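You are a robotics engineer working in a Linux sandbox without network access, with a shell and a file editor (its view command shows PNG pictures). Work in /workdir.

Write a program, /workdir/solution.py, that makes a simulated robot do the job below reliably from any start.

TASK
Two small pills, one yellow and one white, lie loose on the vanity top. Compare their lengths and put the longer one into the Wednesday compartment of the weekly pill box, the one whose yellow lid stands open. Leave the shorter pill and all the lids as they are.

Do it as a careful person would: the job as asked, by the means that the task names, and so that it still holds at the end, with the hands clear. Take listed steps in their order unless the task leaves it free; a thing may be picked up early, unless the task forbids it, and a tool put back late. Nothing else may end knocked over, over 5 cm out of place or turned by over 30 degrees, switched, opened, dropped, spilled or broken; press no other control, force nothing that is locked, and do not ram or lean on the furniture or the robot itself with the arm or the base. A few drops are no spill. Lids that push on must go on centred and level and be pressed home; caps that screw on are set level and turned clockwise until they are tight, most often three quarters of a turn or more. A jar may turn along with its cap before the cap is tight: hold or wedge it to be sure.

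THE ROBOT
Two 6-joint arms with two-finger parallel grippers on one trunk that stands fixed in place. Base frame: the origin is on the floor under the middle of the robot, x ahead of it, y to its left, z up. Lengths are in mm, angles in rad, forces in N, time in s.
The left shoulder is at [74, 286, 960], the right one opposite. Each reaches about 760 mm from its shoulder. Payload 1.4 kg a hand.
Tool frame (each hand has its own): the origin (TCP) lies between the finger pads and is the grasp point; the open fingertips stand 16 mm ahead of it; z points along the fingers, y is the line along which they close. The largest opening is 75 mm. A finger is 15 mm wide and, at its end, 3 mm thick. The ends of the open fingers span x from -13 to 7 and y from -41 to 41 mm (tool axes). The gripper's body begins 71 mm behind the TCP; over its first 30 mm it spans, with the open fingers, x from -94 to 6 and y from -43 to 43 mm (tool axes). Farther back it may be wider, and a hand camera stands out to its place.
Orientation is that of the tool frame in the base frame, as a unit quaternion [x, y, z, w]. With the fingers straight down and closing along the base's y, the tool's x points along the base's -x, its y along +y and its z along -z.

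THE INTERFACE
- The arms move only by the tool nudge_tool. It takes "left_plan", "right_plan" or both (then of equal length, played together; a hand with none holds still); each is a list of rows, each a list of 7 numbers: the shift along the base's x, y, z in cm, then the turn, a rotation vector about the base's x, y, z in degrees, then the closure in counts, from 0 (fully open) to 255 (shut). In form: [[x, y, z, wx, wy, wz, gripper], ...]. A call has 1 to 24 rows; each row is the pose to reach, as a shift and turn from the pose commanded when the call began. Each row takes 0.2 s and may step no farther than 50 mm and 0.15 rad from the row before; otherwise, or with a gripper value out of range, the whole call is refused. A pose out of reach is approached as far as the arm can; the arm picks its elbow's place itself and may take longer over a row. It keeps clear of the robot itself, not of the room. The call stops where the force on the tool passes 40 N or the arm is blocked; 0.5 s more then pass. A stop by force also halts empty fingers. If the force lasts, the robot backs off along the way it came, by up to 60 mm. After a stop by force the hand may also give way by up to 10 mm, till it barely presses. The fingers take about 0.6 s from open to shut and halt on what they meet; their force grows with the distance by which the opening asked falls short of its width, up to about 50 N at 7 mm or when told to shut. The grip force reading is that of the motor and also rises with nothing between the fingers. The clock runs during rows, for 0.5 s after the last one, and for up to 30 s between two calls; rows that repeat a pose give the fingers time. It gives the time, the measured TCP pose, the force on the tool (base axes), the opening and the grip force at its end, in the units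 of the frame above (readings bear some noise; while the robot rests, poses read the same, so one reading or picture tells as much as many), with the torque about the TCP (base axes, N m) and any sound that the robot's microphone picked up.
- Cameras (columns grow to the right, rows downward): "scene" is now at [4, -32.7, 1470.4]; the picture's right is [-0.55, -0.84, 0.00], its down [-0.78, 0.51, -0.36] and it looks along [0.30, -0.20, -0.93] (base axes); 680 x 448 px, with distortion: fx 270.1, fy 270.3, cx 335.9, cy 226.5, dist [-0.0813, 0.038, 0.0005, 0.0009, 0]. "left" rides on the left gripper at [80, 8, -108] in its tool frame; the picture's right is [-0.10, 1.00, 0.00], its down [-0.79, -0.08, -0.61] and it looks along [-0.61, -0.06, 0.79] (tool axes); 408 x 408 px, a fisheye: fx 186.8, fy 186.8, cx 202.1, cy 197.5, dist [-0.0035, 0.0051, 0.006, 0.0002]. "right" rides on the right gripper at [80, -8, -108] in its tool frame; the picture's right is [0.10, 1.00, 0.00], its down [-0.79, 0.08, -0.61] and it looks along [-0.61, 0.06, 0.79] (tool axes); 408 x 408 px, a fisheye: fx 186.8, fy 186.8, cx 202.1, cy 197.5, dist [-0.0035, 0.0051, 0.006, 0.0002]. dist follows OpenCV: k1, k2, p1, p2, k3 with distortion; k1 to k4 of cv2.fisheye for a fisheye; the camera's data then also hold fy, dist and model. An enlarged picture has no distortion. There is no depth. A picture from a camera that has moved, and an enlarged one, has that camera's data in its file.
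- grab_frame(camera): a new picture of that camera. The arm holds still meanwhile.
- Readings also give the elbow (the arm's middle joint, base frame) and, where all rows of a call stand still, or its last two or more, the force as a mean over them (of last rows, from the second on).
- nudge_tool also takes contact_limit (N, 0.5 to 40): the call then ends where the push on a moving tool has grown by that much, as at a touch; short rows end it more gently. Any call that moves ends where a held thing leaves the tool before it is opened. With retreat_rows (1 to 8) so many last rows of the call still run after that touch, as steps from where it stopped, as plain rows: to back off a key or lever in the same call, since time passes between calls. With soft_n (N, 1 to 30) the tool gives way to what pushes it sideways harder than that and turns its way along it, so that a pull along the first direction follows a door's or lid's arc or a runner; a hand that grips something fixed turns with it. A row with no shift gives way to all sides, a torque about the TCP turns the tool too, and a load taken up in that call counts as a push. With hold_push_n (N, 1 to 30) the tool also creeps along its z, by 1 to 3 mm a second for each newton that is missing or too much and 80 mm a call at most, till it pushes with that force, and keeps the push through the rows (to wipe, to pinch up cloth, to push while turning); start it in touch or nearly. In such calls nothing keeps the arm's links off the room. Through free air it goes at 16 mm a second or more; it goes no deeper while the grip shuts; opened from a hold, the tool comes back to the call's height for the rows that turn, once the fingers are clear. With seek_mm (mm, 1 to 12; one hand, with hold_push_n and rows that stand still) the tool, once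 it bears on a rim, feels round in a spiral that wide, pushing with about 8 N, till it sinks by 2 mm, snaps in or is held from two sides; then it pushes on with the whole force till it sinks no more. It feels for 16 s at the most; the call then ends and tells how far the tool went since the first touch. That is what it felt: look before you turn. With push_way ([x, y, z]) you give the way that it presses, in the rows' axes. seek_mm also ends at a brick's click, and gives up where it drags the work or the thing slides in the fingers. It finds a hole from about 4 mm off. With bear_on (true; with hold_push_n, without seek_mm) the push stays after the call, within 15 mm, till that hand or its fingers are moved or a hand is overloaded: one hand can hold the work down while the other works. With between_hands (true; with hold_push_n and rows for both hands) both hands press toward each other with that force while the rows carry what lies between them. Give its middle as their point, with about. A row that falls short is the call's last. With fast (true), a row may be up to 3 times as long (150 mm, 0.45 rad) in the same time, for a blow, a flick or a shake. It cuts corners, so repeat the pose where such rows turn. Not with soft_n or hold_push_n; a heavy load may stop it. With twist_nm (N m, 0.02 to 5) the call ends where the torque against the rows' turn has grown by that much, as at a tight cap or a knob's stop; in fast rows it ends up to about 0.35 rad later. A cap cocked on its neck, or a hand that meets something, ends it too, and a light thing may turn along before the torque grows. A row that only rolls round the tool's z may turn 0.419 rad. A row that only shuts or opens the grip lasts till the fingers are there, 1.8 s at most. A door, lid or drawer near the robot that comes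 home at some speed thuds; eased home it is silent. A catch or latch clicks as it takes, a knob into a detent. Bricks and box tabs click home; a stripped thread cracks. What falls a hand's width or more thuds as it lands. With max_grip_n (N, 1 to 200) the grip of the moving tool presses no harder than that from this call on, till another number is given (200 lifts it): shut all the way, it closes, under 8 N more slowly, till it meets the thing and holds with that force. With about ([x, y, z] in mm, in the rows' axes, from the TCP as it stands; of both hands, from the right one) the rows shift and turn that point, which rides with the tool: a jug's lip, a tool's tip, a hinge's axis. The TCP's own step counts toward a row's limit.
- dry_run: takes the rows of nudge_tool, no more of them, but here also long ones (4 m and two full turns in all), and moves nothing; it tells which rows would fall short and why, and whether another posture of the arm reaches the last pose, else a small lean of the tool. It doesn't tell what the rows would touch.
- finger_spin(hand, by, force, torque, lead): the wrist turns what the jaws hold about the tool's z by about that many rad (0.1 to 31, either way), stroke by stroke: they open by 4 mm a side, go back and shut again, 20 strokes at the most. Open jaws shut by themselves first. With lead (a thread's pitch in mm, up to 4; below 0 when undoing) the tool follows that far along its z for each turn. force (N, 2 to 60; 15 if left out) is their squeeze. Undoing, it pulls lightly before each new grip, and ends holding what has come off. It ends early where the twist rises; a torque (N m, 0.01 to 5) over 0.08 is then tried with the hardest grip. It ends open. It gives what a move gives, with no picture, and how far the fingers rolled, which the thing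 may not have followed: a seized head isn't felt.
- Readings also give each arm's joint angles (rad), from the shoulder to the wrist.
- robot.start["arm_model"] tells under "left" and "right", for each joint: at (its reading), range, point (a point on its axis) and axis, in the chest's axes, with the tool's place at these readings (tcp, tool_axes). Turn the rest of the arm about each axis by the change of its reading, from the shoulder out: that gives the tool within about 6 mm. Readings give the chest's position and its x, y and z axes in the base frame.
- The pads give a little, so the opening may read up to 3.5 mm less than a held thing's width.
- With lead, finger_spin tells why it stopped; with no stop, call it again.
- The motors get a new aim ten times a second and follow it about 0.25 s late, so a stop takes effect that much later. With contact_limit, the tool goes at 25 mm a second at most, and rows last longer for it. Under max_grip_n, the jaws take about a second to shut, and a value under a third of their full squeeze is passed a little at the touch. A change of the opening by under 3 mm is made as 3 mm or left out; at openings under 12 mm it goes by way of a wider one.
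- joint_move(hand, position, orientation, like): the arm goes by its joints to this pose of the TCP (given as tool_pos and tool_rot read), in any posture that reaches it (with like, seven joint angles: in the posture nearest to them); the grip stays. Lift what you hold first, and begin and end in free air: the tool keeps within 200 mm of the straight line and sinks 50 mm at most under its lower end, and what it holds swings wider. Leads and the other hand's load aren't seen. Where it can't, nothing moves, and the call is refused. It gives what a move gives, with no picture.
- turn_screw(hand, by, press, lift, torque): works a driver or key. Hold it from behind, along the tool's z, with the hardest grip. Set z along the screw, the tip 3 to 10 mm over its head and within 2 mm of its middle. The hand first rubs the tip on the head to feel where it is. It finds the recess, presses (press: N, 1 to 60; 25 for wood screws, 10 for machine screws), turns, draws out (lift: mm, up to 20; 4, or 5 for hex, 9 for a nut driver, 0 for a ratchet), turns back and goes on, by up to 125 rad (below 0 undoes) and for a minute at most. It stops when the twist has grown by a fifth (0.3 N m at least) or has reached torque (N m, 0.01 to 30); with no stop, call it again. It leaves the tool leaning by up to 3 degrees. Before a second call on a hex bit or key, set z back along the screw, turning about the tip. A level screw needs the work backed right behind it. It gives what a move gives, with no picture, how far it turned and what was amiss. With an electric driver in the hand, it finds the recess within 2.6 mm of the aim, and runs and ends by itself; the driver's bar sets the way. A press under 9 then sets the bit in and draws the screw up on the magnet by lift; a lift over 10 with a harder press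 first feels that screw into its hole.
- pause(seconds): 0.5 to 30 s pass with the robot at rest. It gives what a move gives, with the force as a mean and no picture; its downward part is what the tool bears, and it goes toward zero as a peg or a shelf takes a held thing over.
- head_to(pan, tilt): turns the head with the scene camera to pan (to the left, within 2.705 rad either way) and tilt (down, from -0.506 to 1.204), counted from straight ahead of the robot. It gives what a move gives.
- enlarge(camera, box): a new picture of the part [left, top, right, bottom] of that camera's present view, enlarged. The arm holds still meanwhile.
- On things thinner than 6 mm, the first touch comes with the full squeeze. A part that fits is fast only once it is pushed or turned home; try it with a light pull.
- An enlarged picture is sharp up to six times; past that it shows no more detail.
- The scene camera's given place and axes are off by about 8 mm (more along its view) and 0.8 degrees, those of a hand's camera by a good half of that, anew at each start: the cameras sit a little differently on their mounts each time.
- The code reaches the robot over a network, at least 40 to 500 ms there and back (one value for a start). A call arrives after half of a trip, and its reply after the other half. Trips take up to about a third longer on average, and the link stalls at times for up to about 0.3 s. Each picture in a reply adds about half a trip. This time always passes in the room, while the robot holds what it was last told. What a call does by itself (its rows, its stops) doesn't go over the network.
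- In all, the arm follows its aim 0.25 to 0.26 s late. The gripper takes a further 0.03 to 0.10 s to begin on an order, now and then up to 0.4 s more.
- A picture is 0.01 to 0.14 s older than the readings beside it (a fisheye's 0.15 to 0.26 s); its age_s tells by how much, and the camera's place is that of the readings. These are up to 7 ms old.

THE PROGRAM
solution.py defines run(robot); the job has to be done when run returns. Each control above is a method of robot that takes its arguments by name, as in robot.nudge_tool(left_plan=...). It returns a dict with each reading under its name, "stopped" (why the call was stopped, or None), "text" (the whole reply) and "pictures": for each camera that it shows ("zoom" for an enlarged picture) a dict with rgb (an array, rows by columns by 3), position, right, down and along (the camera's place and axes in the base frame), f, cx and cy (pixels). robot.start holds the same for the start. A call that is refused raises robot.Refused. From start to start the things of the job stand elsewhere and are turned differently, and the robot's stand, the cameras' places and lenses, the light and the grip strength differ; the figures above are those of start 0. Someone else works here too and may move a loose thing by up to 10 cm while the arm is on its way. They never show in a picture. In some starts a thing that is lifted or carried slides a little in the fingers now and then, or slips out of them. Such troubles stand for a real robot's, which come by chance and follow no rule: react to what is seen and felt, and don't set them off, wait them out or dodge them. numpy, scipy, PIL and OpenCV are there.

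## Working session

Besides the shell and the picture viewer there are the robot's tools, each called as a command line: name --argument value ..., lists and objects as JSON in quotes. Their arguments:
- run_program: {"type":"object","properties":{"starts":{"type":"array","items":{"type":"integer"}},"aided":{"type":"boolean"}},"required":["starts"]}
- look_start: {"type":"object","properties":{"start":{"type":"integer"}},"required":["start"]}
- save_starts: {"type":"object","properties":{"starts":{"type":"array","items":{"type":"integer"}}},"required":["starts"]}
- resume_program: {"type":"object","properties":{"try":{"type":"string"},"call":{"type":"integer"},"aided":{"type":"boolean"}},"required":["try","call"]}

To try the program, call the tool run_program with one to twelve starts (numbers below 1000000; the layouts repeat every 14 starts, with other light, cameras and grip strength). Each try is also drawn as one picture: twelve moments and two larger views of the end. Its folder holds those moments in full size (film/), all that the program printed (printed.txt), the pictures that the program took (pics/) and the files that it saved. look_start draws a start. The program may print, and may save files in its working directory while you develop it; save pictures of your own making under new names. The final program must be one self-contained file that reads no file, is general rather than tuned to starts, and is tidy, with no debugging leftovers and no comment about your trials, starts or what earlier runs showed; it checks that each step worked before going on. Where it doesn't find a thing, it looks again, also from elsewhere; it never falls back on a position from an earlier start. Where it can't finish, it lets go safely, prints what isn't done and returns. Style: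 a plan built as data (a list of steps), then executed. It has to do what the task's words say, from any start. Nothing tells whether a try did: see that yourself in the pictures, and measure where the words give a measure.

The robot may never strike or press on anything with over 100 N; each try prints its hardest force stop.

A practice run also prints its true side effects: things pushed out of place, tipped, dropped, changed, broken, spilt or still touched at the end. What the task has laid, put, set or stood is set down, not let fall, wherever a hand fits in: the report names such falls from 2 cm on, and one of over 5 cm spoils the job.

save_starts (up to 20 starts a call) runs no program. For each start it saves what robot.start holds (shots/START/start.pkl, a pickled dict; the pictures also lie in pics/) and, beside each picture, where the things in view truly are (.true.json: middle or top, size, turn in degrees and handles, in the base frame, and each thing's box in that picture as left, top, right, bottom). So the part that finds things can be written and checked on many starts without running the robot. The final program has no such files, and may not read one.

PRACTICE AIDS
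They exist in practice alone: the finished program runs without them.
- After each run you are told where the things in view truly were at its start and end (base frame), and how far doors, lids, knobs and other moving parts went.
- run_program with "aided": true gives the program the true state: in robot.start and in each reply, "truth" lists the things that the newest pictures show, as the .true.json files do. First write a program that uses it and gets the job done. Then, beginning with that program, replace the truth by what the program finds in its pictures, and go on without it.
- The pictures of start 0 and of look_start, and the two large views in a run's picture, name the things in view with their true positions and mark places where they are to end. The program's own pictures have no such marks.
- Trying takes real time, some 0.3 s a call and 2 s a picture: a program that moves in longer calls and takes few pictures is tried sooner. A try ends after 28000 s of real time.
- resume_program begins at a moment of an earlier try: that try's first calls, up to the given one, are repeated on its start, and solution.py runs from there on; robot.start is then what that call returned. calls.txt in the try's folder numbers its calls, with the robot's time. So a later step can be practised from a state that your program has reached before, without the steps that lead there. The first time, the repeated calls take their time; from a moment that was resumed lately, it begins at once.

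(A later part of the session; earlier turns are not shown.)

```bash
cd /workdir && sed -n 1,520p solution.py
```

```text
"""Put the longer of two pills into the open Wednesday well of a weekly pill box.

The head camera draws a chart of the counter with the box and the pills on it. The arm's own
readings are too coarse for a pill, so the hand finds its true pose on that chart by matching the
counter's marbling in its own camera. Lengths are in mm; poses are 4 x 4 matrices.
"""
from contextlib import suppress
from dataclasses import dataclass, replace
from itertools import cycle

import cv2
import numpy as np
from scipy.optimize import least_squares, minimize
from scipy.spatial.transform import Rotation

# The counter, and the part of it that is charted.
COUNTER = 800.0
CHART_LOW, CHART_HIGH = np.array([220.0, -440.0]), np.array([780.0, 440.0])
FARTHEST = 680.0  # no hand gets down to the counter beyond this x
PIXEL = 0.5

# The pill box in its own frame: the origin is on the counter under the middle of the open well,
# x runs from Monday to Sunday and y toward the hinges.
DAY_PITCH = 26.0
LID_HUES = {-2: 358, -1: 29, 1: 130, 2: 198, 3: 243, 4: 294}  # shut lids, by place in the row
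LID_HALF_WIDTH, LID_FRONT, LID_BACK = 12.3, -21.0, 21.0
LID_MIDDLE, LID_TOP, RIM, WELL_FLOOR = 24.0, 25.0, 22.0, 3.0
WELL_HALF = np.array([12.0, 19.5])
BOX_LOW, BOX_HIGH = np.array([-67.0, -25.0]), np.array([119.0, 23.0])
OPEN_LID_HINGE, OPEN_LID_EDGE = np.array([20.0, 23.0]), np.array([43.5, 64.0])  # (y, z)

PILL_MIDDLE = 3.0  # over what it lies on


class Setback(Exception):
    """A step did not work out; the job has to be taken up again."""


# ---------------------------------------------------------------- geometry

def pose(position, rotation=np.eye(3)):
    position = np.asarray(position, float)
    result = np.zeros(np.broadcast_shapes(position.shape[:-1], rotation.shape[:-2]) + (4, 4))
    result[..., :3, :3], result[..., :3, 3], result[..., 3, 3] = rotation, position, 1
    return result


def flat_pose(x, y, yaw):
    return pose([x, y, COUNTER], Rotation.from_euler("z", yaw).as_matrix())


def from_frame(frame, points):
    return points @ frame[..., :3, :3].swapaxes(-1, -2) + frame[..., None, :3, 3]


def into_frame(frame, points):
    return (points - frame[..., None, :3, 3]) @ frame[..., :3, :3]


def turn_between(start, end):
    """The rotation vector, in base axes, that turns one pose into another."""
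    return Rotation.from_matrix(end[..., :3, :3] @ start[..., :3, :3].swapaxes(-1, -2)).as_rotvec()


def norm(vectors):
    return np.linalg.norm(vectors, axis=-1)


def combinations(*values):
    """Every combination of the values, one per row."""
    return np.stack(np.meshgrid(*values, indexing="ij"), -1).reshape(-1, len(values)).astype(float)


# ---------------------------------------------------------------- pictures

@dataclass
class View:
    """A picture with its pinhole camera."""
    rgb: np.ndarray
    camera: np.ndarray
    focal: float
    centre: np.ndarray

    @classmethod
    def of(cls, picture):
        axes = np.array([picture["right"], picture["down"], picture["along"]]).T
        camera = pose(picture["position"], Rotation.from_matrix(axes).as_matrix())
        return cls(picture["rgb"], camera, picture["f"], np.array([picture["cx"], picture["cy"]]))

    @property
    def eye(self):
        return self.camera[:3, 3]

    def moved(self, motion):
        return replace(self, camera=motion @ self.camera)

    def project(self, points):
        local = into_frame(self.camera, points)
        return self.centre + self.focal * local[..., :2] / np.maximum(local[..., 2:], 1e-3)

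    def cast(self, points, height):
        """Where the lines of sight through the points meet a level plane."""
        rays = points - self.eye
        return self.eye + rays * (height - self.eye[2]) / rays[..., 2:]


class TopView:
    """Pictures redrawn as seen from straight above a level plane; rows run along x, columns along y."""

    def __init__(self, views, low, high, height):
        self.low, self.height = np.round(low), height
        self.eye = views[0].eye
        shape = tuple(np.round((high - low) / PIXEL).astype(int))
        self.points = self.place(np.dstack(np.indices(shape)))
        total, weight = np.zeros(shape + (3,), np.float32), np.zeros(shape, np.float32)
        for view in views:
            pixels = view.project(self.points).astype(np.float32)
            inset = np.minimum(pixels, np.float32(view.rgb.shape[1::-1]) - 1 - pixels).min(-1)
            share = np.maximum(inset - 1, 0) * (norm(self.points - view.eye) < 3 * (view.eye[2] - height))
            total += cv2.remap(view.rgb, pixels, None, cv2.INTER_LINEAR) * share[..., None]
            weight += share
        self.seen = weight > 0
        self.rgb = total / np.maximum(weight, 1e-6)[..., None]

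    @classmethod
    def below(cls, view, height):
        """The part of the plane that a hand's camera sees well."""
        reach = min(view.eye[2] - height + 20, 220)
        middle = view.eye[:2] + reach * view.camera[:2, 2]
        return cls([view], middle - reach, middle + reach, height)

    def place(self, cells):
        flat = self.low + PIXEL * np.asarray(cells)
        return np.concatenate([flat, np.full(flat.shape[:-1] + (1,), self.height)], -1)

    def cells(self, points):
        return (points[..., :2] - self.low) / PIXEL

    def sample(self, image, points):
        cells = self.cells(points).astype(np.float32)[None, :, ::-1].copy()
        return cv2.remap(image, cells, None, cv2.INTER_LINEAR)[0]


def blur(image, mm):
    return cv2.GaussianBlur(image, (0, 0), mm / PIXEL)


def disc(mm):
    size = 2 * round(mm / PIXEL) + 1
    return cv2.getStructuringElement(cv2.MORPH_ELLIPSE, (size, size))


def grown(mask, mm):
    return cv2.dilate(mask.astype(np.uint8), disc(mm)) > 0


def tints(rgb):
    """Brightness, warmth (red over blue) and redness (red over green), all as logarithms."""
    light = np.log(rgb.astype(np.float32) + 4)
    return light.mean(-1), light[..., 0] - light[..., 2], light[..., 0] - light[..., 1]


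def bare_counter(top):
    """Where the top view has the counter's colour: the commonest one that is not dark."""
    bright, warm, red = tints(top.rgb)
    lit = top.seen & (bright > np.percentile(bright[top.seen], 80) - 0.9)
    counts, warms, reds = np.histogram2d(warm[lit], red[lit], 40, [[0, 1], [-0.2, 0.3]])
    row, column = np.unravel_index(cv2.GaussianBlur(counts, (0, 0), 2).argmax(), counts.shape)
    return lit & (abs(warm - warms[row]) < 0.3) & (abs(red - reds[column]) < 0.12)


# ---------------------------------------------------------------- the hand's place on the chart

def marbling(top):
    """The counter's pattern, freed from light and shadow, and where it can be seen."""
    mask = (~grown(~bare_counter(top), 1.5)).astype(np.float32)
    warm = tints(top.rgb)[1]

    def mean(image, mm):
        return blur(image * mask, mm) / (blur(mask, mm) + 1e-4)

    pattern = (mean(warm, 0.75) - mean(warm, 3.5)) * mask
    return pattern / np.sqrt(mean(pattern ** 2, 5) + 1e-6), mask


def peak(scores):
    """The best cell of a score map, to a fraction of a cell; None if it lies on the border."""
    row, column = np.unravel_index(scores.argmax(), scores.shape)
    if not (0 < row < scores.shape[0] - 1 and 0 < column < scores.shape[1] - 1):
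        return None
    before, best, after = np.array([scores[row - 1:row + 2, column], scores[row, column - 1:column + 2]]).T
    return np.array([row, column]) + 0.5 * (before - after) / (before - 2 * best + after - 1e-9)


class Chart:
    """The counter as the head camera sees it."""
    PATCH = 28  # half the side of a matched patch, in cells

    def __init__(self, views):
        self.top = TopView(views, CHART_LOW, CHART_HIGH, COUNTER)
        self.pattern, self.bare = marbling(self.top)

    def bareness(self, point, half_x, half_y):
        """The share of a rectangle around the point that is bare counter."""
        around = combinations(range(-half_x, half_x + 1, 5), range(-half_y, half_y + 1, 5), [0])
        return self.top.sample(self.bare, point + around).mean()

    def matches(self, view, reach):
        """Pairs of points: where the view puts a patch of marbling, and where the chart has it."""
        top = TopView.below(view, COUNTER)
        pattern, mask = marbling(top)
        half, pairs = self.PATCH, []
        spread, stride = half + round(reach / PIXEL), max(20, len(mask) // 20)
        for cell in combinations(*(range(half, size - half, stride) for size in mask.shape)).astype(int):
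            patch = tuple(slice(middle - half, middle + half + 1) for middle in cell)
            charted = np.round(self.top.cells(top.place(cell))).astype(int)
            low, high = np.maximum(charted - spread, 0), np.clip(charted + spread + 1, 0, self.pattern.shape)
            if mask[patch].mean() < 0.8 or (high - low).min() < 2 * half + 3:
                continue
            window = self.pattern[low[0]:high[0], low[1]:high[1]]
            scores = cv2.matchTemplate(window, pattern[patch], cv2.TM_CCOEFF_NORMED)
            best = peak(scores)
            if best is not None and scores.max() > 0.45:
                pairs.append([top.place(cell), self.top.place(low + half + best)])
        return np.array(pairs).reshape(-1, 2, 3).swapaxes(0, 1)

    def locate(self, view, doubt):
        """The view with its camera where it truly is on the chart, or None."""
        for reach in (doubt, 5, 2.5):
            seen, charted = self.matches(view, reach)
            if len(seen) < 10:
                return None
            flat = [points[:, :2].astype(np.float32) for points in (seen, charted)]
            agree = cv2.estimateAffine2D(*flat, ransacReprojThreshold=min(reach / 2, 4))[1].ravel() > 0
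            if agree.sum() < 10:
                return None

            def motion(change):
                return pose(view.eye + change[:3], Rotation.from_rotvec(change[3:] / 100).as_matrix()) @ pose(-view.eye)

            def misfit(change):
                moved = motion(change)
                landed = view.moved(moved).cast(from_frame(moved, seen[agree]), COUNTER)
                return np.r_[(landed - charted[agree])[:, :2].ravel(), 0.02 * change]

            fit = least_squares(misfit, np.zeros(6), loss="soft_l1", f_scale=0.3)
            view = view.moved(motion(fit.x))
        return view if np.median(abs(fit.fun)) < 0.25 + (view.eye[2] - COUNTER) / 600 else None


# ---------------------------------------------------------------- the pill box

def lid_colours(top):
    """For each shut lid, how well every cell has its colour (0 to 1)."""
    hue, saturation, value = cv2.split(cv2.cvtColor(top.rgb / 255, cv2.COLOR_RGB2HSV))
    colours = {}
    for day, wanted in LID_HUES.items():
        width, pale = (16, 0.45) if day == -1 else (28, 0.22)
        apart = abs((hue - wanted + 180) % 360 - 180)
        colours[day] = np.clip(2 - 2 * apart / width, 0, 1) * np.clip((saturation - pale) / 0.2, 0, 1) * (value > 0.15)
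    return colours


def lid_outline():
    """Points on the edges of a lid, away from its letters and its tab, with their outward normals."""
    sides = [(x * LID_HALF_WIDTH, y, 0, x, 0, 0) for x in (-1, 1) for y in (-18, -15, -12, 12, 15, 18)]
    back = [(x, LID_BACK, 0, 0, 1, 0) for x in (-10, -6, -2, 2, 6, 10)]
    front = [(x, LID_FRONT, 0, 0, -1, 0) for x in (-10.5, -10, -9.5, 9.5, 10, 10.5)]
    outline = np.array(sides + back + front, float)
    return outline[:, :3], outline[:, 3:]


def guess_box(top, colours):
    """The place and turn at which the row of lid colours fits best, roughly."""
    step = 4
    letters = np.ones((round(15 / PIXEL) + 1,) * 2, np.uint8)
    coarse = {day: blur(cv2.morphologyEx(image, cv2.MORPH_CLOSE, letters), 9)[::step, ::step]
              for day, image in colours.items()}
    best = (-1, None)
    for yaw in np.radians(np.arange(0, 360, 4)):
        stride = DAY_PITCH / PIXEL / step * np.array([np.sin(yaw), np.cos(yaw)])
        total = sum(cv2.warpAffine(image, np.c_[np.eye(2), -day * stride], image.shape[::-1])
                    for day, image in coarse.items())
        if total.max() > best[0]:
            cell = np.array(np.unravel_index(total.argmax(), total.shape))
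            best = (total.max(), [*top.place(step * cell)[:2], yaw])
    return best[1]


def find_box(top, near=None):
    """The box's pose and how large it appears (1 is true size) in a top view at lid height, or None."""
    colours = lid_colours(top)
    points, normals = lid_outline()
    value = top.rgb.max(-1)
    fingers = (value < 0.45 * np.median(value[top.seen])) & (top.rgb.min(-1) > 0.65 * value)
    in_sight = (~grown(cleaned(fingers | ~top.seen, 1), 3)).astype(np.float32)

    def along_edges(fit, images, outward):
        frame, size = flat_pose(*fit[:2], fit[2] / 50), 1 + fit[3] / 50
        edges = {day: (points + [day * DAY_PITCH, 0, 0]) * size + outward * normals for day in images}
        return np.array([top.sample(image, from_frame(frame, edges[day])) for day, image in images.items()])

    def contrast(fit, images, width):
        return along_edges(fit, images, -width) - along_edges(fit, images, width)

    for known in ([] if near is None else [near]) + [None]:
        x, y, yaw = guess_box(top, colours) if known is None else (*known[:2, 3], np.arctan2(known[1, 0], known[0, 0]))
        fit = np.array([x, y, 50 * yaw, 0])
        for width in (3, 1.2):
            images = {day: blur(image, width * 0.7) for day, image in colours.items()}
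            weights = along_edges(fit, dict.fromkeys(images, in_sight), 0)
            simplex = fit + np.r_[np.zeros((1, 4)), width / 2 * np.eye(4)]
            fit = minimize(lambda fit: 0.05 * fit[3] ** 2 - (weights * contrast(fit, images, width)).sum(), fit,
                           method="Nelder-Mead", options={"initial_simplex": simplex, "xatol": 0.02, "fatol": 0.02}).x
        clear = contrast(fit, colours, 1.5) > 0.4
        if (clear.mean(1) > 0.4).sum() >= 2 and clear[:, normals[:, 1] != 0].sum() >= 10 and abs(fit[3]) < 2.5:
            return flat_pose(*fit[:2], fit[2] / 50), 1 + fit[3] / 50
    return None


def open_lid(count=12):
    """Points all over the open lid, in the box's frame."""
    across, along = combinations(np.linspace(-LID_HALF_WIDTH, LID_HALF_WIDTH, 7), np.linspace(0, 1, count)).T
    return np.c_[across, OPEN_LID_HINGE + along[:, None] * (OPEN_LID_EDGE - OPEN_LID_HINGE)]


def hidden_by_box(top, view, box):
    """The cells of a top view that the box's body, and those that its open lid, covers."""
    body = combinations(*zip(BOX_LOW + [1, 2], BOX_HIGH - 1), (0, LID_TOP))
    masks = []
    for points in (body, open_lid(2)):
        cells = top.cells(view.cast(from_frame(box, points), top.height))[:, ::-1]
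        mask = np.zeros(top.seen.shape, np.uint8)
        masks.append(cv2.fillConvexPoly(mask, cv2.convexHull(np.round(cells).astype(np.int32)), 1) > 0)
    return masks


# ---------------------------------------------------------------- the pills

@dataclass
class Pill:
    colour: str
    middle: np.ndarray
    heading: float
    length: float
    width: float
    whole: bool  # no part of it may be hidden


def measure_pill(colour, top, points, whole):
    """A pill from the points within its outline, which its height draws out when seen at a slant."""
    middle = points.mean(0)
    slant = (middle - top.eye)[:2] / (top.eye - middle)[2]
    spread = np.cov(points[:, :2].T) - np.outer(slant, slant) * (PILL_MIDDLE / 2) ** 2
    squares, axes = np.linalg.eigh(spread)
    width, length = 3.85 * np.sqrt(np.maximum(squares, 0)) + PIXEL
    return Pill(colour, middle, np.arctan2(axes[1, 1], axes[0, 1]), length, width, whole)


def against_counter(top):
    """The tints of every cell less those of the bare counter around it."""
    counter = bare_counter(top)[..., None]
    size = top.seen.shape[::-1]
    small = cv2.resize(np.dstack([top.rgb * counter, counter]).astype(np.float32), None, fx=0.125, fy=0.125,
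                       interpolation=cv2.INTER_AREA)
    mean = cv2.resize(cv2.GaussianBlur(small, (0, 0), 4), size)
    mean = mean[..., :3] / (mean[..., 3:] + 1e-6)
    alike = abs(tints(top.rgb)[1] - tints(mean)[1])[..., None] < 0.15
    filled = np.where(counter & alike, top.rgb, mean)
    around = cv2.medianBlur(filled.astype(np.uint8), 2 * round(12 / PIXEL) + 1)
    return [blur(here - there, 0.3) for here, there in zip(tints(top.rgb), tints(around))]


def cleaned(mask, mm):
    return cv2.morphologyEx(mask.astype(np.uint8), cv2.MORPH_OPEN, disc(mm))


def pill_sized(mask):
    """The patches of a mask that are as large as a pill, numbered from 1; a glint leaves no hole in them."""
    filled = cv2.morphologyEx(mask.astype(np.uint8), cv2.MORPH_CLOSE, disc(2))
    _, labels, stats, _ = cv2.connectedComponentsWithStats(cleaned(filled, 1))
    area = stats[:, cv2.CC_STAT_AREA] * PIXEL ** 2
    fits = (20 < area) & (area < 260)
    return (np.cumsum(fits) * fits)[labels]


def find_pills(top, view, box):
    """Small yellow or white things that lie by themselves on the counter, the clearest first."""
    bright, warm, red = against_counter(top)
    boxed = np.logical_or(*hidden_by_box(top, view, box))
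    free = top.seen & ~boxed
    strength = {"yellow": warm / 0.38 * ((red > 0) & (red < 0.33)),
                "white": (bright - warm / 2) / 0.16 * ((warm < -0.1) & (abs(red) < 0.15))}
    patches = {colour: pill_sized(free & (image > 1)) for colour, image in strength.items()}
    shade = (bright < -0.4) & (abs(warm + 0.2) < 0.3) & (abs(red) < 0.2)
    excused = shade | grown(boxed | (sum(patches.values()) > 0), 2)
    plain = free & (abs(warm) < 0.15) & (abs(red) < 0.06)
    green_or_blue = free & ((warm < -0.8) | (red < -0.3))
    found = []
    for colour, labels in patches.items():
        for label in range(1, labels.max() + 1):
            rows, columns = np.nonzero(labels == label)
            near = np.s_[max(rows.min() - 24, 0):rows.max() + 25, max(columns.min() - 24, 0):columns.max() + 25]
            blob = labels[near] == label
            ring, wide_ring = (grown(blob, mm) & ~excused[near] for mm in (6, 12))
            pill = measure_pill(colour, top, top.points[near][blob], free[near][grown(blob, 1)].all())
            vivid, alone = np.percentile(strength[colour][near][blob], 75), plain[near][ring].sum() / (ring.sum() + 1)
            fits = (top.seen[near][grown(blob, 1.5)].all() and 5 < pill.width < 14 and pill.length < 28
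                    and pill.middle[0] < FARTHEST)
            if fits and vivid > 1.3 and alone > 0.5 and green_or_blue[near][wide_ring].mean() < 0.015:
                found.append((min(vivid, 2.5) * alone ** 2 * min(pill.width, 7), pill))
    return [pill for _, pill in sorted(found, key=lambda entry: -entry[0])]


def find_on_lids(views, box):
    """Yellow pills that have fallen on the shut lids: patches a little yellower than the orange lid."""
    top = TopView(views, box[:2, 3] - 130, box[:2, 3] + 130, COUNTER + LID_TOP + PILL_MIDDLE)
    hue, saturation, _ = cv2.split(cv2.cvtColor(top.rgb / 255, cv2.COLOR_RGB2HSV))
    x, y, _ = np.moveaxis(into_frame(box, views[0].cast(top.points, COUNTER + LID_TOP)), -1, 0)
    day = np.round(x / DAY_PITCH)
    lids = np.isin(day, list(LID_HUES)) & (LID_FRONT < y) & (y < LID_BACK) & (saturation > 0.45)
    lids &= ~grown(hidden_by_box(top, views[0], box)[1], 1.5)
    orange = np.median(np.r_[hue[lids & (day == -1)], LID_HUES[-1]])
    labels = pill_sized(cleaned(lids & (orange + 4 < hue) & (hue < orange + 28), 0.5))
    return [measure_pill("yellow", top, top.points[labels == label], False) for label in range(1, labels.max() + 1)]


def shows_in_well(view, box, colour):
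    """Whether a pill of that colour is to be seen in the open well."""
    top = TopView([view], box[:2, 3] - 30, box[:2, 3] + 30, COUNTER + WELL_FLOOR + PILL_MIDDLE)
    inside = top.seen & ~grown(hidden_by_box(top, view, box)[1], 1)
    for points in (top.points, view.cast(top.points, COUNTER + LID_TOP)):
        inside &= (abs(into_frame(box, points)[..., :2]) < WELL_HALF).all(-1)
    if not inside.any():
        return False
    hue, saturation, value = cv2.split(cv2.cvtColor(top.rgb / 255, cv2.COLOR_RGB2HSV))
    if colour == "yellow":
        alike = (abs(hue - 42) < 14) & (saturation > 0.5)
    else:
        alike = (saturation < 0.25) & (value > 1.25 * np.median(value[inside]))
    return cleaned(inside & alike, 1).sum() * PIXEL ** 2 > 15


def find_clutter(top, view, box):
    """Points over whatever else stands on the counter; the wider a thing, the taller it is taken to be."""
    bright, warm, _ = against_counter(top)
    things = top.seen & (~bare_counter(top) | ((warm < -0.15) & (bright > -0.1)))
    things = cleaned(things & ~grown(np.logical_or(*hidden_by_box(top, view, box)), 5), 2)
    _, labels, stats, _ = cv2.connectedComponentsWithStats(things)
    beyond_edge = grown(~top.seen, 3) & (top.points[..., 0] < top.points[..., 0].mean())
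    beyond_edge[0] = True
    keep = stats[:, cv2.CC_STAT_AREA] * PIXEL ** 2 > 260
    keep[labels[beyond_edge]] = keep[0] = False
    inset = cv2.distanceTransform(keep[labels].astype(np.uint8), cv2.DIST_L2, 3)[::12, ::12] * PIXEL
    points = top.points[::12, ::12][inset > 0]
    points[:, 2] += np.minimum(15 + 3 * inset[inset > 0], 60)
    return points


def find_fingertips(view, expected):
    """The topmost points of the two dark, grey fingers, which are expected near these pixels; or None."""
    reach = int(0.14 * view.focal)
    left, upper = np.maximum(expected.min(0) - reach, 0).astype(int)
    right, lower = expected.max(0).astype(int) + reach
    window = cv2.GaussianBlur(view.rgb[upper:lower, left:right].astype(np.float32), (0, 0), 0.7)
    value, greyness = window.max(-1), window.min(-1) / (window.max(-1) + 1)
    dark, light = np.percentile(value[-10:], 5), np.percentile(value[:reach // 2], 25)
    grey = np.median(greyness[-10:][value[-10:] <= 1.3 * dark + 3])
    _, labels = cv2.connectedComponents(((value < (dark + light) / 2) & (greyness > grey - 0.14)).astype(np.uint8))
    tips = []
    for label in np.argsort(np.bincount(labels[-1], minlength=3)[1:])[-2:] + 1:
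        rows, columns = np.nonzero(labels == label)
        if light < 1.4 * dark or len(rows) < 100 or rows.min() == 0:
            return None
        tips.append([left + columns[rows <= rows.min() + view.focal / 100].mean(), upper + rows.min()])
    return np.array(sorted(tips))


# ---------------------------------------------------------------- the arms

TIP = pose([1, 0, 16])  # the middle of the flat fingertips in the tool frame; hand poses are of this point
TIP_CORNER = np.array([5.5, 1.7, -0.3])  # the corner that the hand's camera sees, y counted from the pad
FULL_GAP, GRIP_FORCE = 75.0, 7.0
STICTION = np.array([5, 15, 14, 10, 7, 6]) / 1000  # how far a joint may stick short of its aim, in rad
ELBOW_ROOM = np.array([0.1, 0.1, 0.5, 0.1, 0.15, 0.12])  # kept to the ends of the joints' ranges
RADIUS = 150.0  # weighs a turn against a shift


def raised(hands, height):
    """The hands drawn up in the plane of their fingers."""
    across = hands[..., :3, 1]
    up = [0, 0, 1] - across * across[..., 2:]
    return pose(hands[..., :3, 3] + up / up[..., 2:] * np.asarray(height)[..., None], hands[..., :3, :3])


class Arm:
    """One arm. It keeps the joint angles it was last told, and by how much the hand is truly off its readings."""

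    def __init__(self, robot, name):
        self.robot, self.name, self.reading = robot, name, robot.start
        model, chest = robot.start["arm_model"][name], np.array(robot.start["chest position"])
        self.used = np.ptp(model["range"], axis=1) > 0
        self.home, self.limits, pivots, axes = (np.array(model[key])[self.used]
                                                for key in ("at", "range", "point", "axis"))
        self.pivots, self.axes = pivots + chest, axes / norm(axes)[:, None]
        self.tool = pose(model["tcp"] + chest, Rotation.from_matrix(np.transpose(model["tool_axes"])).as_matrix())
        self.lens = View.of(robot.start["pictures"][name])
        self.joints, self.opening = self.home.copy(), FULL_GAP
        self.bend, self.shift = np.zeros(6), np.zeros(3)
        self.tip = None

    # -- kinematics

    def chain(self, joints):
        """The tool's pose at these joint angles, and every joint's axis with a point on it."""
        frame, axes, pivots = np.eye(4), [], []
        for turn, axis, pivot in zip(np.moveaxis(joints - self.home, -1, 0), self.axes, self.pivots):
            rotation = Rotation.from_rotvec(turn[..., None] * axis).as_matrix()
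            frame = frame @ pose(pivot - rotation @ pivot, rotation)
            axes.append(frame[..., :3, :3] @ axis)
```

```bash
cd /workdir && sed -n 520,860p solution.py
```

```text
            axes.append(frame[..., :3, :3] @ axis)
            pivots.append(frame[..., :3, :3] @ pivot + frame[..., :3, 3])
        return frame @ self.tool, np.stack(axes, -2), np.stack(pivots, -2)

    def forward(self, joints):
        """The hand's true pose at these joint angles, and its Jacobian."""
        tool, axes, pivots = self.chain(joints + self.bend)
        hand = tool @ TIP
        jacobian = np.concatenate([np.cross(axes, hand[..., None, :3, 3] - pivots), RADIUS * axes], -1)
        return pose(self.shift) @ hand, jacobian.swapaxes(-1, -2)

    @property
    def pose(self):
        """Where the hand truly is: where it was told to go, and as far off that as the readings show."""
        lag = (self.read_pose() - self.chain(self.joints)[0])[:3, 3]
        return pose(lag) @ self.forward(self.joints)[0]

    @property
    def gap(self):
        return self.reading[self.name + "_finger_gap"]

    def inverse(self, goals, seed=None):
        """Joint angles that come nearest to the goals, and by how much they miss."""
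        joints = np.broadcast_to(self.home if seed is None else seed, goals.shape[:-2] + (6,))
        for _ in range(25):
            reached, jacobian = self.forward(joints)
            error = np.concatenate([(goals - reached)[..., :3, 3], RADIUS * turn_between(reached, goals)], -1)
            across = jacobian.swapaxes(-1, -2)
            step = np.linalg.solve(across @ jacobian + 100 * np.eye(6), across @ error[..., None])[..., 0]
            step *= 0.5 / np.maximum(abs(step).max(-1, keepdims=True), 0.5)
            joints = np.clip(joints + step, *(self.limits + np.outer(ELBOW_ROOM / 2, [1, -1])).T)
            if abs(step).max() < 1e-4:
                break
        return joints, norm(error)

    def strain(self, goals):
        """0 where the goals are reached with ease, up to 1 at the ends of the joints' ranges, else infinite."""
        joints, miss = self.inverse(goals)
        room = np.minimum(joints - self.limits[:, 0], self.limits[:, 1] - joints) - ELBOW_ROOM / 2
        return np.where(miss < 0.5, np.clip(1 - room / 0.35, 0, 1).max(-1) ** 2, np.inf)

    def above(self, hand, height):
        """The hand drawn up by that height; where the arm is too short for that, it leans toward the shoulder."""
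        place, rotation = raised(hand, height)[:3, 3], hand[:3, :3]
        axis = np.cross(place - self.pivots[0], [0, 0, 1])
        leans = Rotation.from_rotvec(np.outer(np.radians(np.arange(0, 41, 2)), axis / norm(axis))).as_matrix()
        hands = pose(place, leans @ rotation)
        return hands[np.isfinite(self.strain(hands)).argmax()]

    def line(self, start, goal, stride):
        """Joint angles that take the fingertips straight from the start angles to a goal pose."""
        end = self.inverse(goal)[0]
        first, last = self.forward(np.array([start, end]))[0][:, :3, 3]
        count = int(max(norm(last - first) / stride, abs(end - start).sum() / 0.1)) + 1
        share = np.linspace(0, 1, count + 1)[1:, None]
        joints = start + share * (end - start)
        return self.inverse(pose(first + share * (last - first), self.forward(joints)[0][:, :3, :3]), joints)[0]

    # -- moving

    def read_pose(self):
        rotation = Rotation.from_quat(self.reading[self.name + "_tool_rot"]).as_matrix()
        return pose(self.reading[self.name + "_tool_pos"], rotation)

    def play(self, path, **options):
        """Go through these joint angles, one row each."""
        for first in range(0, len(path), 24):
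            part = np.asarray(path[first:first + 24])
            start, tools = self.chain(self.joints)[0], self.chain(part)[0]
            closure = np.full(len(part), round(255 * (1 - self.opening / FULL_GAP)))
            rows = np.c_[(tools - start)[:, :3, 3] / 10, np.degrees(turn_between(start, tools)), closure]
            self.reading = self.robot.nudge_tool(**{self.name + "_plan": rows.tolist()}, **options)
            self.joints = part[-1]
            if self.reading["stopped"] or norm((self.read_pose() - tools[-1])[:3, 3]) > 25:
                self.joints = np.array(self.reading[self.name + "_joint angles"])[self.used]
                raise Setback(f"the {self.name} arm stopped short ({self.reading['stopped'] or 'out of reach'})")

    def move(self, goal, stride=20):
        self.play(self.line(self.joints, goal, stride))

    def miss(self, goal):
        """The hand's distance from the goal; height counts half, and a turn counts at the fingers' edge."""
        return norm((goal - self.pose)[:3, 3] * [1, 1, 0.5]) + 10 * norm(turn_between(self.pose, goal))

    def ease(self, goal, within=np.inf):
        """Go a short way and come to rest there: the joints quiver, ever less, so that none sticks far off."""
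        aim, signs = goal, combinations(*[(1, -1)] * 6)
        for _ in range(6):
            path = self.line(self.joints, aim, 4)
            quiver = STICTION * signs[norm((signs * STICTION) @ self.forward(path[-1])[1][:3].T).argmin()]
            sizes = np.r_[np.full(len(path) - 1, 1.5), np.linspace(1.8, 0.2, 12), 0]
            path = path[np.minimum(np.arange(len(sizes)), len(path) - 1)]
            self.play(path + np.outer(sizes * (-1) ** np.arange(len(sizes)), quiver))
            if self.miss(goal) < within:
                return
            aim = pose(np.clip(0.3 * (goal - self.pose)[:3, 3], -1, 1)) @ aim

    def grip(self, opening):
        self.opening = opening
        self.play([self.joints] * 4, max_grip_n=GRIP_FORCE)

    # -- seeing

    def picture(self, half_angle, upward):
        middle, half = self.lens.centre - [0, upward * self.lens.focal], half_angle * self.lens.focal
        box = np.r_[middle - half, middle + half].round().astype(int).tolist()
        return View.of(self.robot.enlarge(camera=self.name, box=box)["pictures"]["zoom"])

    def find_own_tips(self):
        """Measure where the fingertips are in the hand's camera, which never sits quite as given."""
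        sights = []
        for opening in (FULL_GAP, 64, 20):
            self.grip(opening)
            view = self.picture(0.4, 0.08).moved(np.linalg.inv(self.read_pose() @ TIP))
            corners = (TIP_CORNER + [0, self.gap / 2, 0]) * [[1, -1, 1], [1, 1, 1]]
            pixels = find_fingertips(view, view.project(corners))
            if pixels is None:
                return False
            sights.append((view, corners, pixels))

        def misfit(offset):
            return np.ravel([view.project(corners + offset) - pixels for view, corners, pixels in sights])

        fit = least_squares(misfit, np.zeros(3), loss="cauchy", f_scale=2)
        if (norm(fit.fun.reshape(-1, 2)) < 3).sum() >= 5 and norm(fit.x) < 22:
            self.tip = TIP @ pose(fit.x)
        return self.tip is not None

    def look(self, chart):
        """A picture of the hand's camera, placed on the chart, and the hand's true pose."""
        hand = self.read_pose() @ (TIP if self.tip is None else self.tip)
        for half_angle, upward in ((0.6, 0.2), (0.7, 0.25)):
            view = self.picture(half_angle, upward).moved(self.pose @ np.linalg.inv(hand))
            placed = chart.locate(view, 20) or chart.locate(view, 65)
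            if placed:
                true = placed.camera @ np.linalg.inv(view.camera) @ self.pose
                if norm(turn_between(self.pose, true)) < 0.3:
                    return placed, true
        raise Setback(f"the {self.name} hand cannot tell where it is over the counter")

    def learn(self, true):
        """Take the hand's true pose into account from now on: its turn as a bend of the wrist, the rest as a shift."""
        for _ in range(3):
            reached, jacobian = self.forward(self.joints)
            self.bend[3:] += np.linalg.solve(jacobian[3:, 3:], RADIUS * turn_between(reached, true))
        self.shift += (true - self.pose)[:3, 3]


# ---------------------------------------------------------------- planning

RELEASE_OPENING = 4.0  # how far the fingers part to let go
SKIM, BERTH = COUNTER + 18, 11.0  # a travelling hand's least height, and its distance from things


def hand_rotation(yaw, pitch, roll):
    """Fingers down with the camera toward the yaw, then leant toward the camera and sideways (degrees)."""
    angles = np.stack(np.broadcast_arrays(yaw, pitch, roll), -1)
    return Rotation.from_euler("ZYX", angles, degrees=True).as_matrix() @ np.diag([1.0, -1, -1])


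def clearance(hands, gap, points, load=0):
    """How far each hand stays from the points. A held pill stands out to half-length load."""
    gaps = np.broadcast_to(gap, len(hands))[:, None]
    result = []
    for part in np.array_split(np.arange(len(hands)), len(hands) // 200 + 1):
        x, y, z = np.moveaxis(into_frame(hands[part], points).astype(np.float32), -1, 0)
        y, up = abs(y), -z
        thickness = np.interp(up, [0, 10, 20, 30, 87], [3, 5, 6.5, 8, 31])
        fingers = [z, x - 6, -(x + 6 + 0.93 * up) / 1.37, y - gaps[part] / 2 - thickness, up - 87]
        pill = [z - 1, abs(x) - load, y - gaps[part] / 2, up - 7]
        body = [abs(x + 45) - 50, y - 50, 87 - up]
        camera = [abs(x - 50) - 47, y - 26, 106 - up]
        solids = [np.maximum.reduce(faces) for faces in (fingers, pill, body, camera)]
        result.append(np.minimum.reduce(solids).min(-1, initial=50))
    return np.concatenate(result)


def box_points():
    """Points on the box that a hand from above would meet first, in the box's frame."""
    def outline(low, high, height, step):
        xs, ys = (np.linspace(a, b, int((b - a) / step) + 2) for a, b in zip(low, high))
        return np.r_[combinations(xs, ys[[0, -1]], [height]), combinations(xs[[0, -1]], ys, [height])]

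    beside = DAY_PITCH - LID_HALF_WIDTH
    parts = [outline(-WELL_HALF, WELL_HALF, height, 2.5) for height in (RIM, RIM - 7, RIM - 14)]
    for left, right in ((BOX_LOW[0], -beside), (beside, BOX_HIGH[0])):
        parts.append(outline([left, BOX_LOW[1]], [right, BOX_HIGH[1]], LID_TOP, 3.5))
        parts.append(combinations(np.arange(left + 4, right, 8), [-14, -5, 5, 14], [LID_TOP]))
    parts.append(combinations(np.arange(-12, 13, 3), [LID_FRONT], [RIM]))
    return np.concatenate(parts + [open_lid()])


def pill_points(pill):
    """Points over a pill's outline."""
    angles = np.linspace(0, 2 * np.pi, 20, endpoint=False)
    outline = np.c_[np.cos(angles), np.sin(angles), np.ones(20)]
    outline *= [(pill.length + 1) / 2, (pill.width + 1) / 2, PILL_MIDDLE]
    turn = Rotation.from_euler("z", pill.heading).as_matrix()
    return from_frame(pose(pill.middle, turn), np.r_[outline, [[0, 0, PILL_MIDDLE]]])


@dataclass
class Hold:
    """A pose of the hand at a pill: the fingers' gap on it, the gap to open to, and how good that is."""
    pose: np.ndarray
    gap: float
    opening: float
    score: float


def best_of(arm, hands, scores, height, like):
    """The best of the hands that the arm reaches, also from that height above; None if there is none."""
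    if like is not None:
        scores = scores - 2 * norm(turn_between(like, hands))
    order = np.argsort(-scores)[:np.isfinite(scores).sum()]
    best, top = None, -np.inf
    for part in np.array_split(order, len(order) // 300 + 1):
        if len(part) == 0 or scores[part[0]] <= top:
            break
        total = scores[part] - 4 * np.maximum(arm.strain(hands[part]), arm.strain(raised(hands[part], height)))
        if total.max() > top:
            best, top = part[total.argmax()], total.max()
    return best, top


def plan_pinch(arm, pill, obstacles, like=None):
    """The best way to pinch the pill: across if there is room, else by its ends."""
    flip, skew, pitch, roll, offset, air = combinations(
        (0, 180), (0, -12, 12, -25, 25, 90), (0, 8, 16, 24, 32, 40), (0, -7, 7), (0, -2.5, 2.5), (2.5, 4)).T
    rotation = hand_rotation(np.degrees(pill.heading) + flip + skew, pitch, roll)
    gap = np.where(skew == 90, pill.length, pill.width)
    opening = pill.width + (pill.length - pill.width) * abs(np.sin(np.radians(skew))) + 2 * air
    hands = pose(pill.middle, rotation) @ pose(np.outer(offset + np.minimum(pitch, 30) / 9, [-1, 0, 0]))
    lowest = hands[:, 2, 3] - 6 * abs(hands[:, 2, 0]) - (opening / 2 + 3) * abs(hands[:, 2, 1])
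    hands = hands @ pose(np.outer((pill.middle[2] - PILL_MIDDLE - lowest) / hands[:, 2, 2], [0, 0, 1]))
    near = obstacles[(norm(obstacles - pill.middle) < 170) & (obstacles[:, 2] > pill.middle[2] - PILL_MIDDLE + 1)]
    clear = np.minimum(*(clearance(raised(hands, height), opening, near) for height in (0, 25)))
    scores = (3 * np.minimum(clear, 2) + 0.4 * np.minimum(clear, 8) + 1.5 * air - (pitch / 20) ** 2 - 0.35 * abs(roll)
              - np.where(skew == 90, 4.5, 0.1 * abs(skew)) - 0.5 * abs(offset) * (1 + pitch / 15))
    best, score = best_of(arm, hands, np.where(clear > 0.8, scores, -np.inf), 40, like)
    return None if best is None else Hold(hands[best], gap[best], opening[best], score)


def plan_release(arm, box, gap, load, like=None):
    """The best way to let go of a pill in the well: as deep as leaves the fingers some air."""
    yaw, pitch, roll, offset, height = combinations(
        np.arange(0, 360, 10), (0, 10, 20, 30, 40), (0, -8, 8, -16, 16), (0, -4, 4), (9, 11.5, 14, 17)).T
    rotation = hand_rotation(yaw, pitch, roll)
    middle = rotation @ [-0.465, 0, -1]
    lean = middle / middle[:, 2:] * 0.7 * (RIM - height)[:, None] * [1, 1, 0]
    hands = pose(np.c_[0 * offset, offset, height] - lean, rotation)
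    points = box_points()
    points = points[(abs(points[:, 0]) < 40) | (points[:, 2] > LID_TOP)]
    opening = gap + RELEASE_OPENING
    clear = clearance(hands, opening, points, load)
    scores = (3 * np.minimum(clear, 2) + 0.3 * np.minimum(clear, 4) - 0.4 * height
              - 0.03 * pitch - 0.08 * abs(roll) - 0.1 * abs(offset))
    scores[clear < 0.4] = -np.inf
    fair = np.isfinite(scores)
    scores[fair] -= 0.6 * np.maximum(8 - clearance(raised(hands[fair], 28), opening, points, load), 0)
    best, score = best_of(arm, box @ hands, scores, 30, like)
    return None if best is None else Hold(box @ hands[best], gap, opening, score)


def plan_vantage(arm, point, obstacles):
    """A pose from which the hand's camera looks down on the point as steeply as the arm allows."""
    rotation = hand_rotation(*combinations(np.arange(0, 360, 20), (-15, 0, 15, 30, 45), (-20, 0, 20)).T)
    sight = rotation @ [-0.3, 0, 0.95]
    hands = pose(point - 250 * sight - rotation @ [79, 0, -124], rotation)
    clear = (hands[:, 2, 3] > COUNTER + 90) & (clearance(hands, FULL_GAP, obstacles) > 2 * BERTH)
    best, _ = best_of(arm, hands, np.where(clear, -30 * sight[:, 2], -np.inf), 0, arm.pose)
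    return None if best is None else hands[best]


def plan_route(arm, goal, gap, obstacles, load=0):
    """Waypoints to a place over the goal: level for as far as that is clear, then over what is in the way."""
    def level(hand, height):
        return arm.above(hand, height - hand[2, 3])

    def sweep(start, end):
        hands = np.r_[[start], arm.forward(arm.line(arm.inverse(start)[0], end, 6))[0]]
        return hands, clearance(hands, gap, obstacles, load)

    start = level(arm.pose, np.clip(arm.pose[2, 3], SKIM, COUNTER + 130))
    hands, clear = sweep(start, level(goal, start[2, 3]))
    stop = hands[max(np.argmax(np.r_[clear < 2 * BERTH, True]) - 1, 0)]
    for height in max(start[2, 3], goal[2, 3]) + np.arange(0, 120, 6):
        _, clear = sweep(level(stop, height), level(goal, height))
        if clear.min() >= min(BERTH, clear[0] - 0.5, clear[-1] - 0.5):
            return [start, stop, level(stop, height), level(goal, height)]
    raise Setback("there is no clear way for the hand")


# ---------------------------------------------------------------- the job

PARKING = {"right": [230, -420, 980], "left": [230, 420, 980]}
HEAD_PANS, HEAD_TILT = (0, 0.15, -0.15), 0.98
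TILES = combinations((365, 600), (-260, 0, 260), [COUNTER])
AROUND_BOX = np.array([[0, 0, 0], [0, 70, 0], [0, -60, 0], [110, 60, 0], [110, -60, 0], [-90, 0, 0]])
ALL_OVER = combinations((370, 520), (-250, -80, 80, 250), [COUNTER])
BETWEEN_HANDS = np.array([410, 0, COUNTER + PILL_MIDDLE])
ROUNDS = 8


class Job:
    """What is known of the scene, and the steps of the work. A step that fails raises Setback."""

    def __init__(self, robot):
        self.robot, self.pans = robot, cycle(HEAD_PANS)
        self.arms = [Arm(robot, name) for name in PARKING]
        self.arm = self.head = self.head_error = self.chart = self.box = self.clutter = None
        self.pills, self.measured = {}, {}
        self.longer = self.hold = self.release = None
        self.holding = self.in_well = False

    # -- what is known

    @property
    def pill(self):
        return self.pills[self.longer]

    @property
    def load(self):
        """How far a held pill stands out from the middle of the fingers, with room for it to slide."""
        return (self.pill.length + self.pill.width - self.hold.gap) / 2 + 1.5 if self.holding else 0

    def obstacles(self):
        others = [pill_points(pill) for colour, pill in self.pills.items() if colour != self.longer]
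        return np.concatenate([from_frame(self.box, box_points()), self.clutter, *others])

    def lead(self):
        """By how much one pill is longer than the other; 0 unless both were seen whole."""
        lengths = [pill.length for pill in self.pills.values() if pill.whole]
        return np.ptp(lengths) if len(lengths) == 2 else 0

    def feels_pill(self):
        return self.arm.gap > self.pill.width - 4.5

    def check_hold(self):
        if self.holding and not self.feels_pill():
            self.holding = False
```

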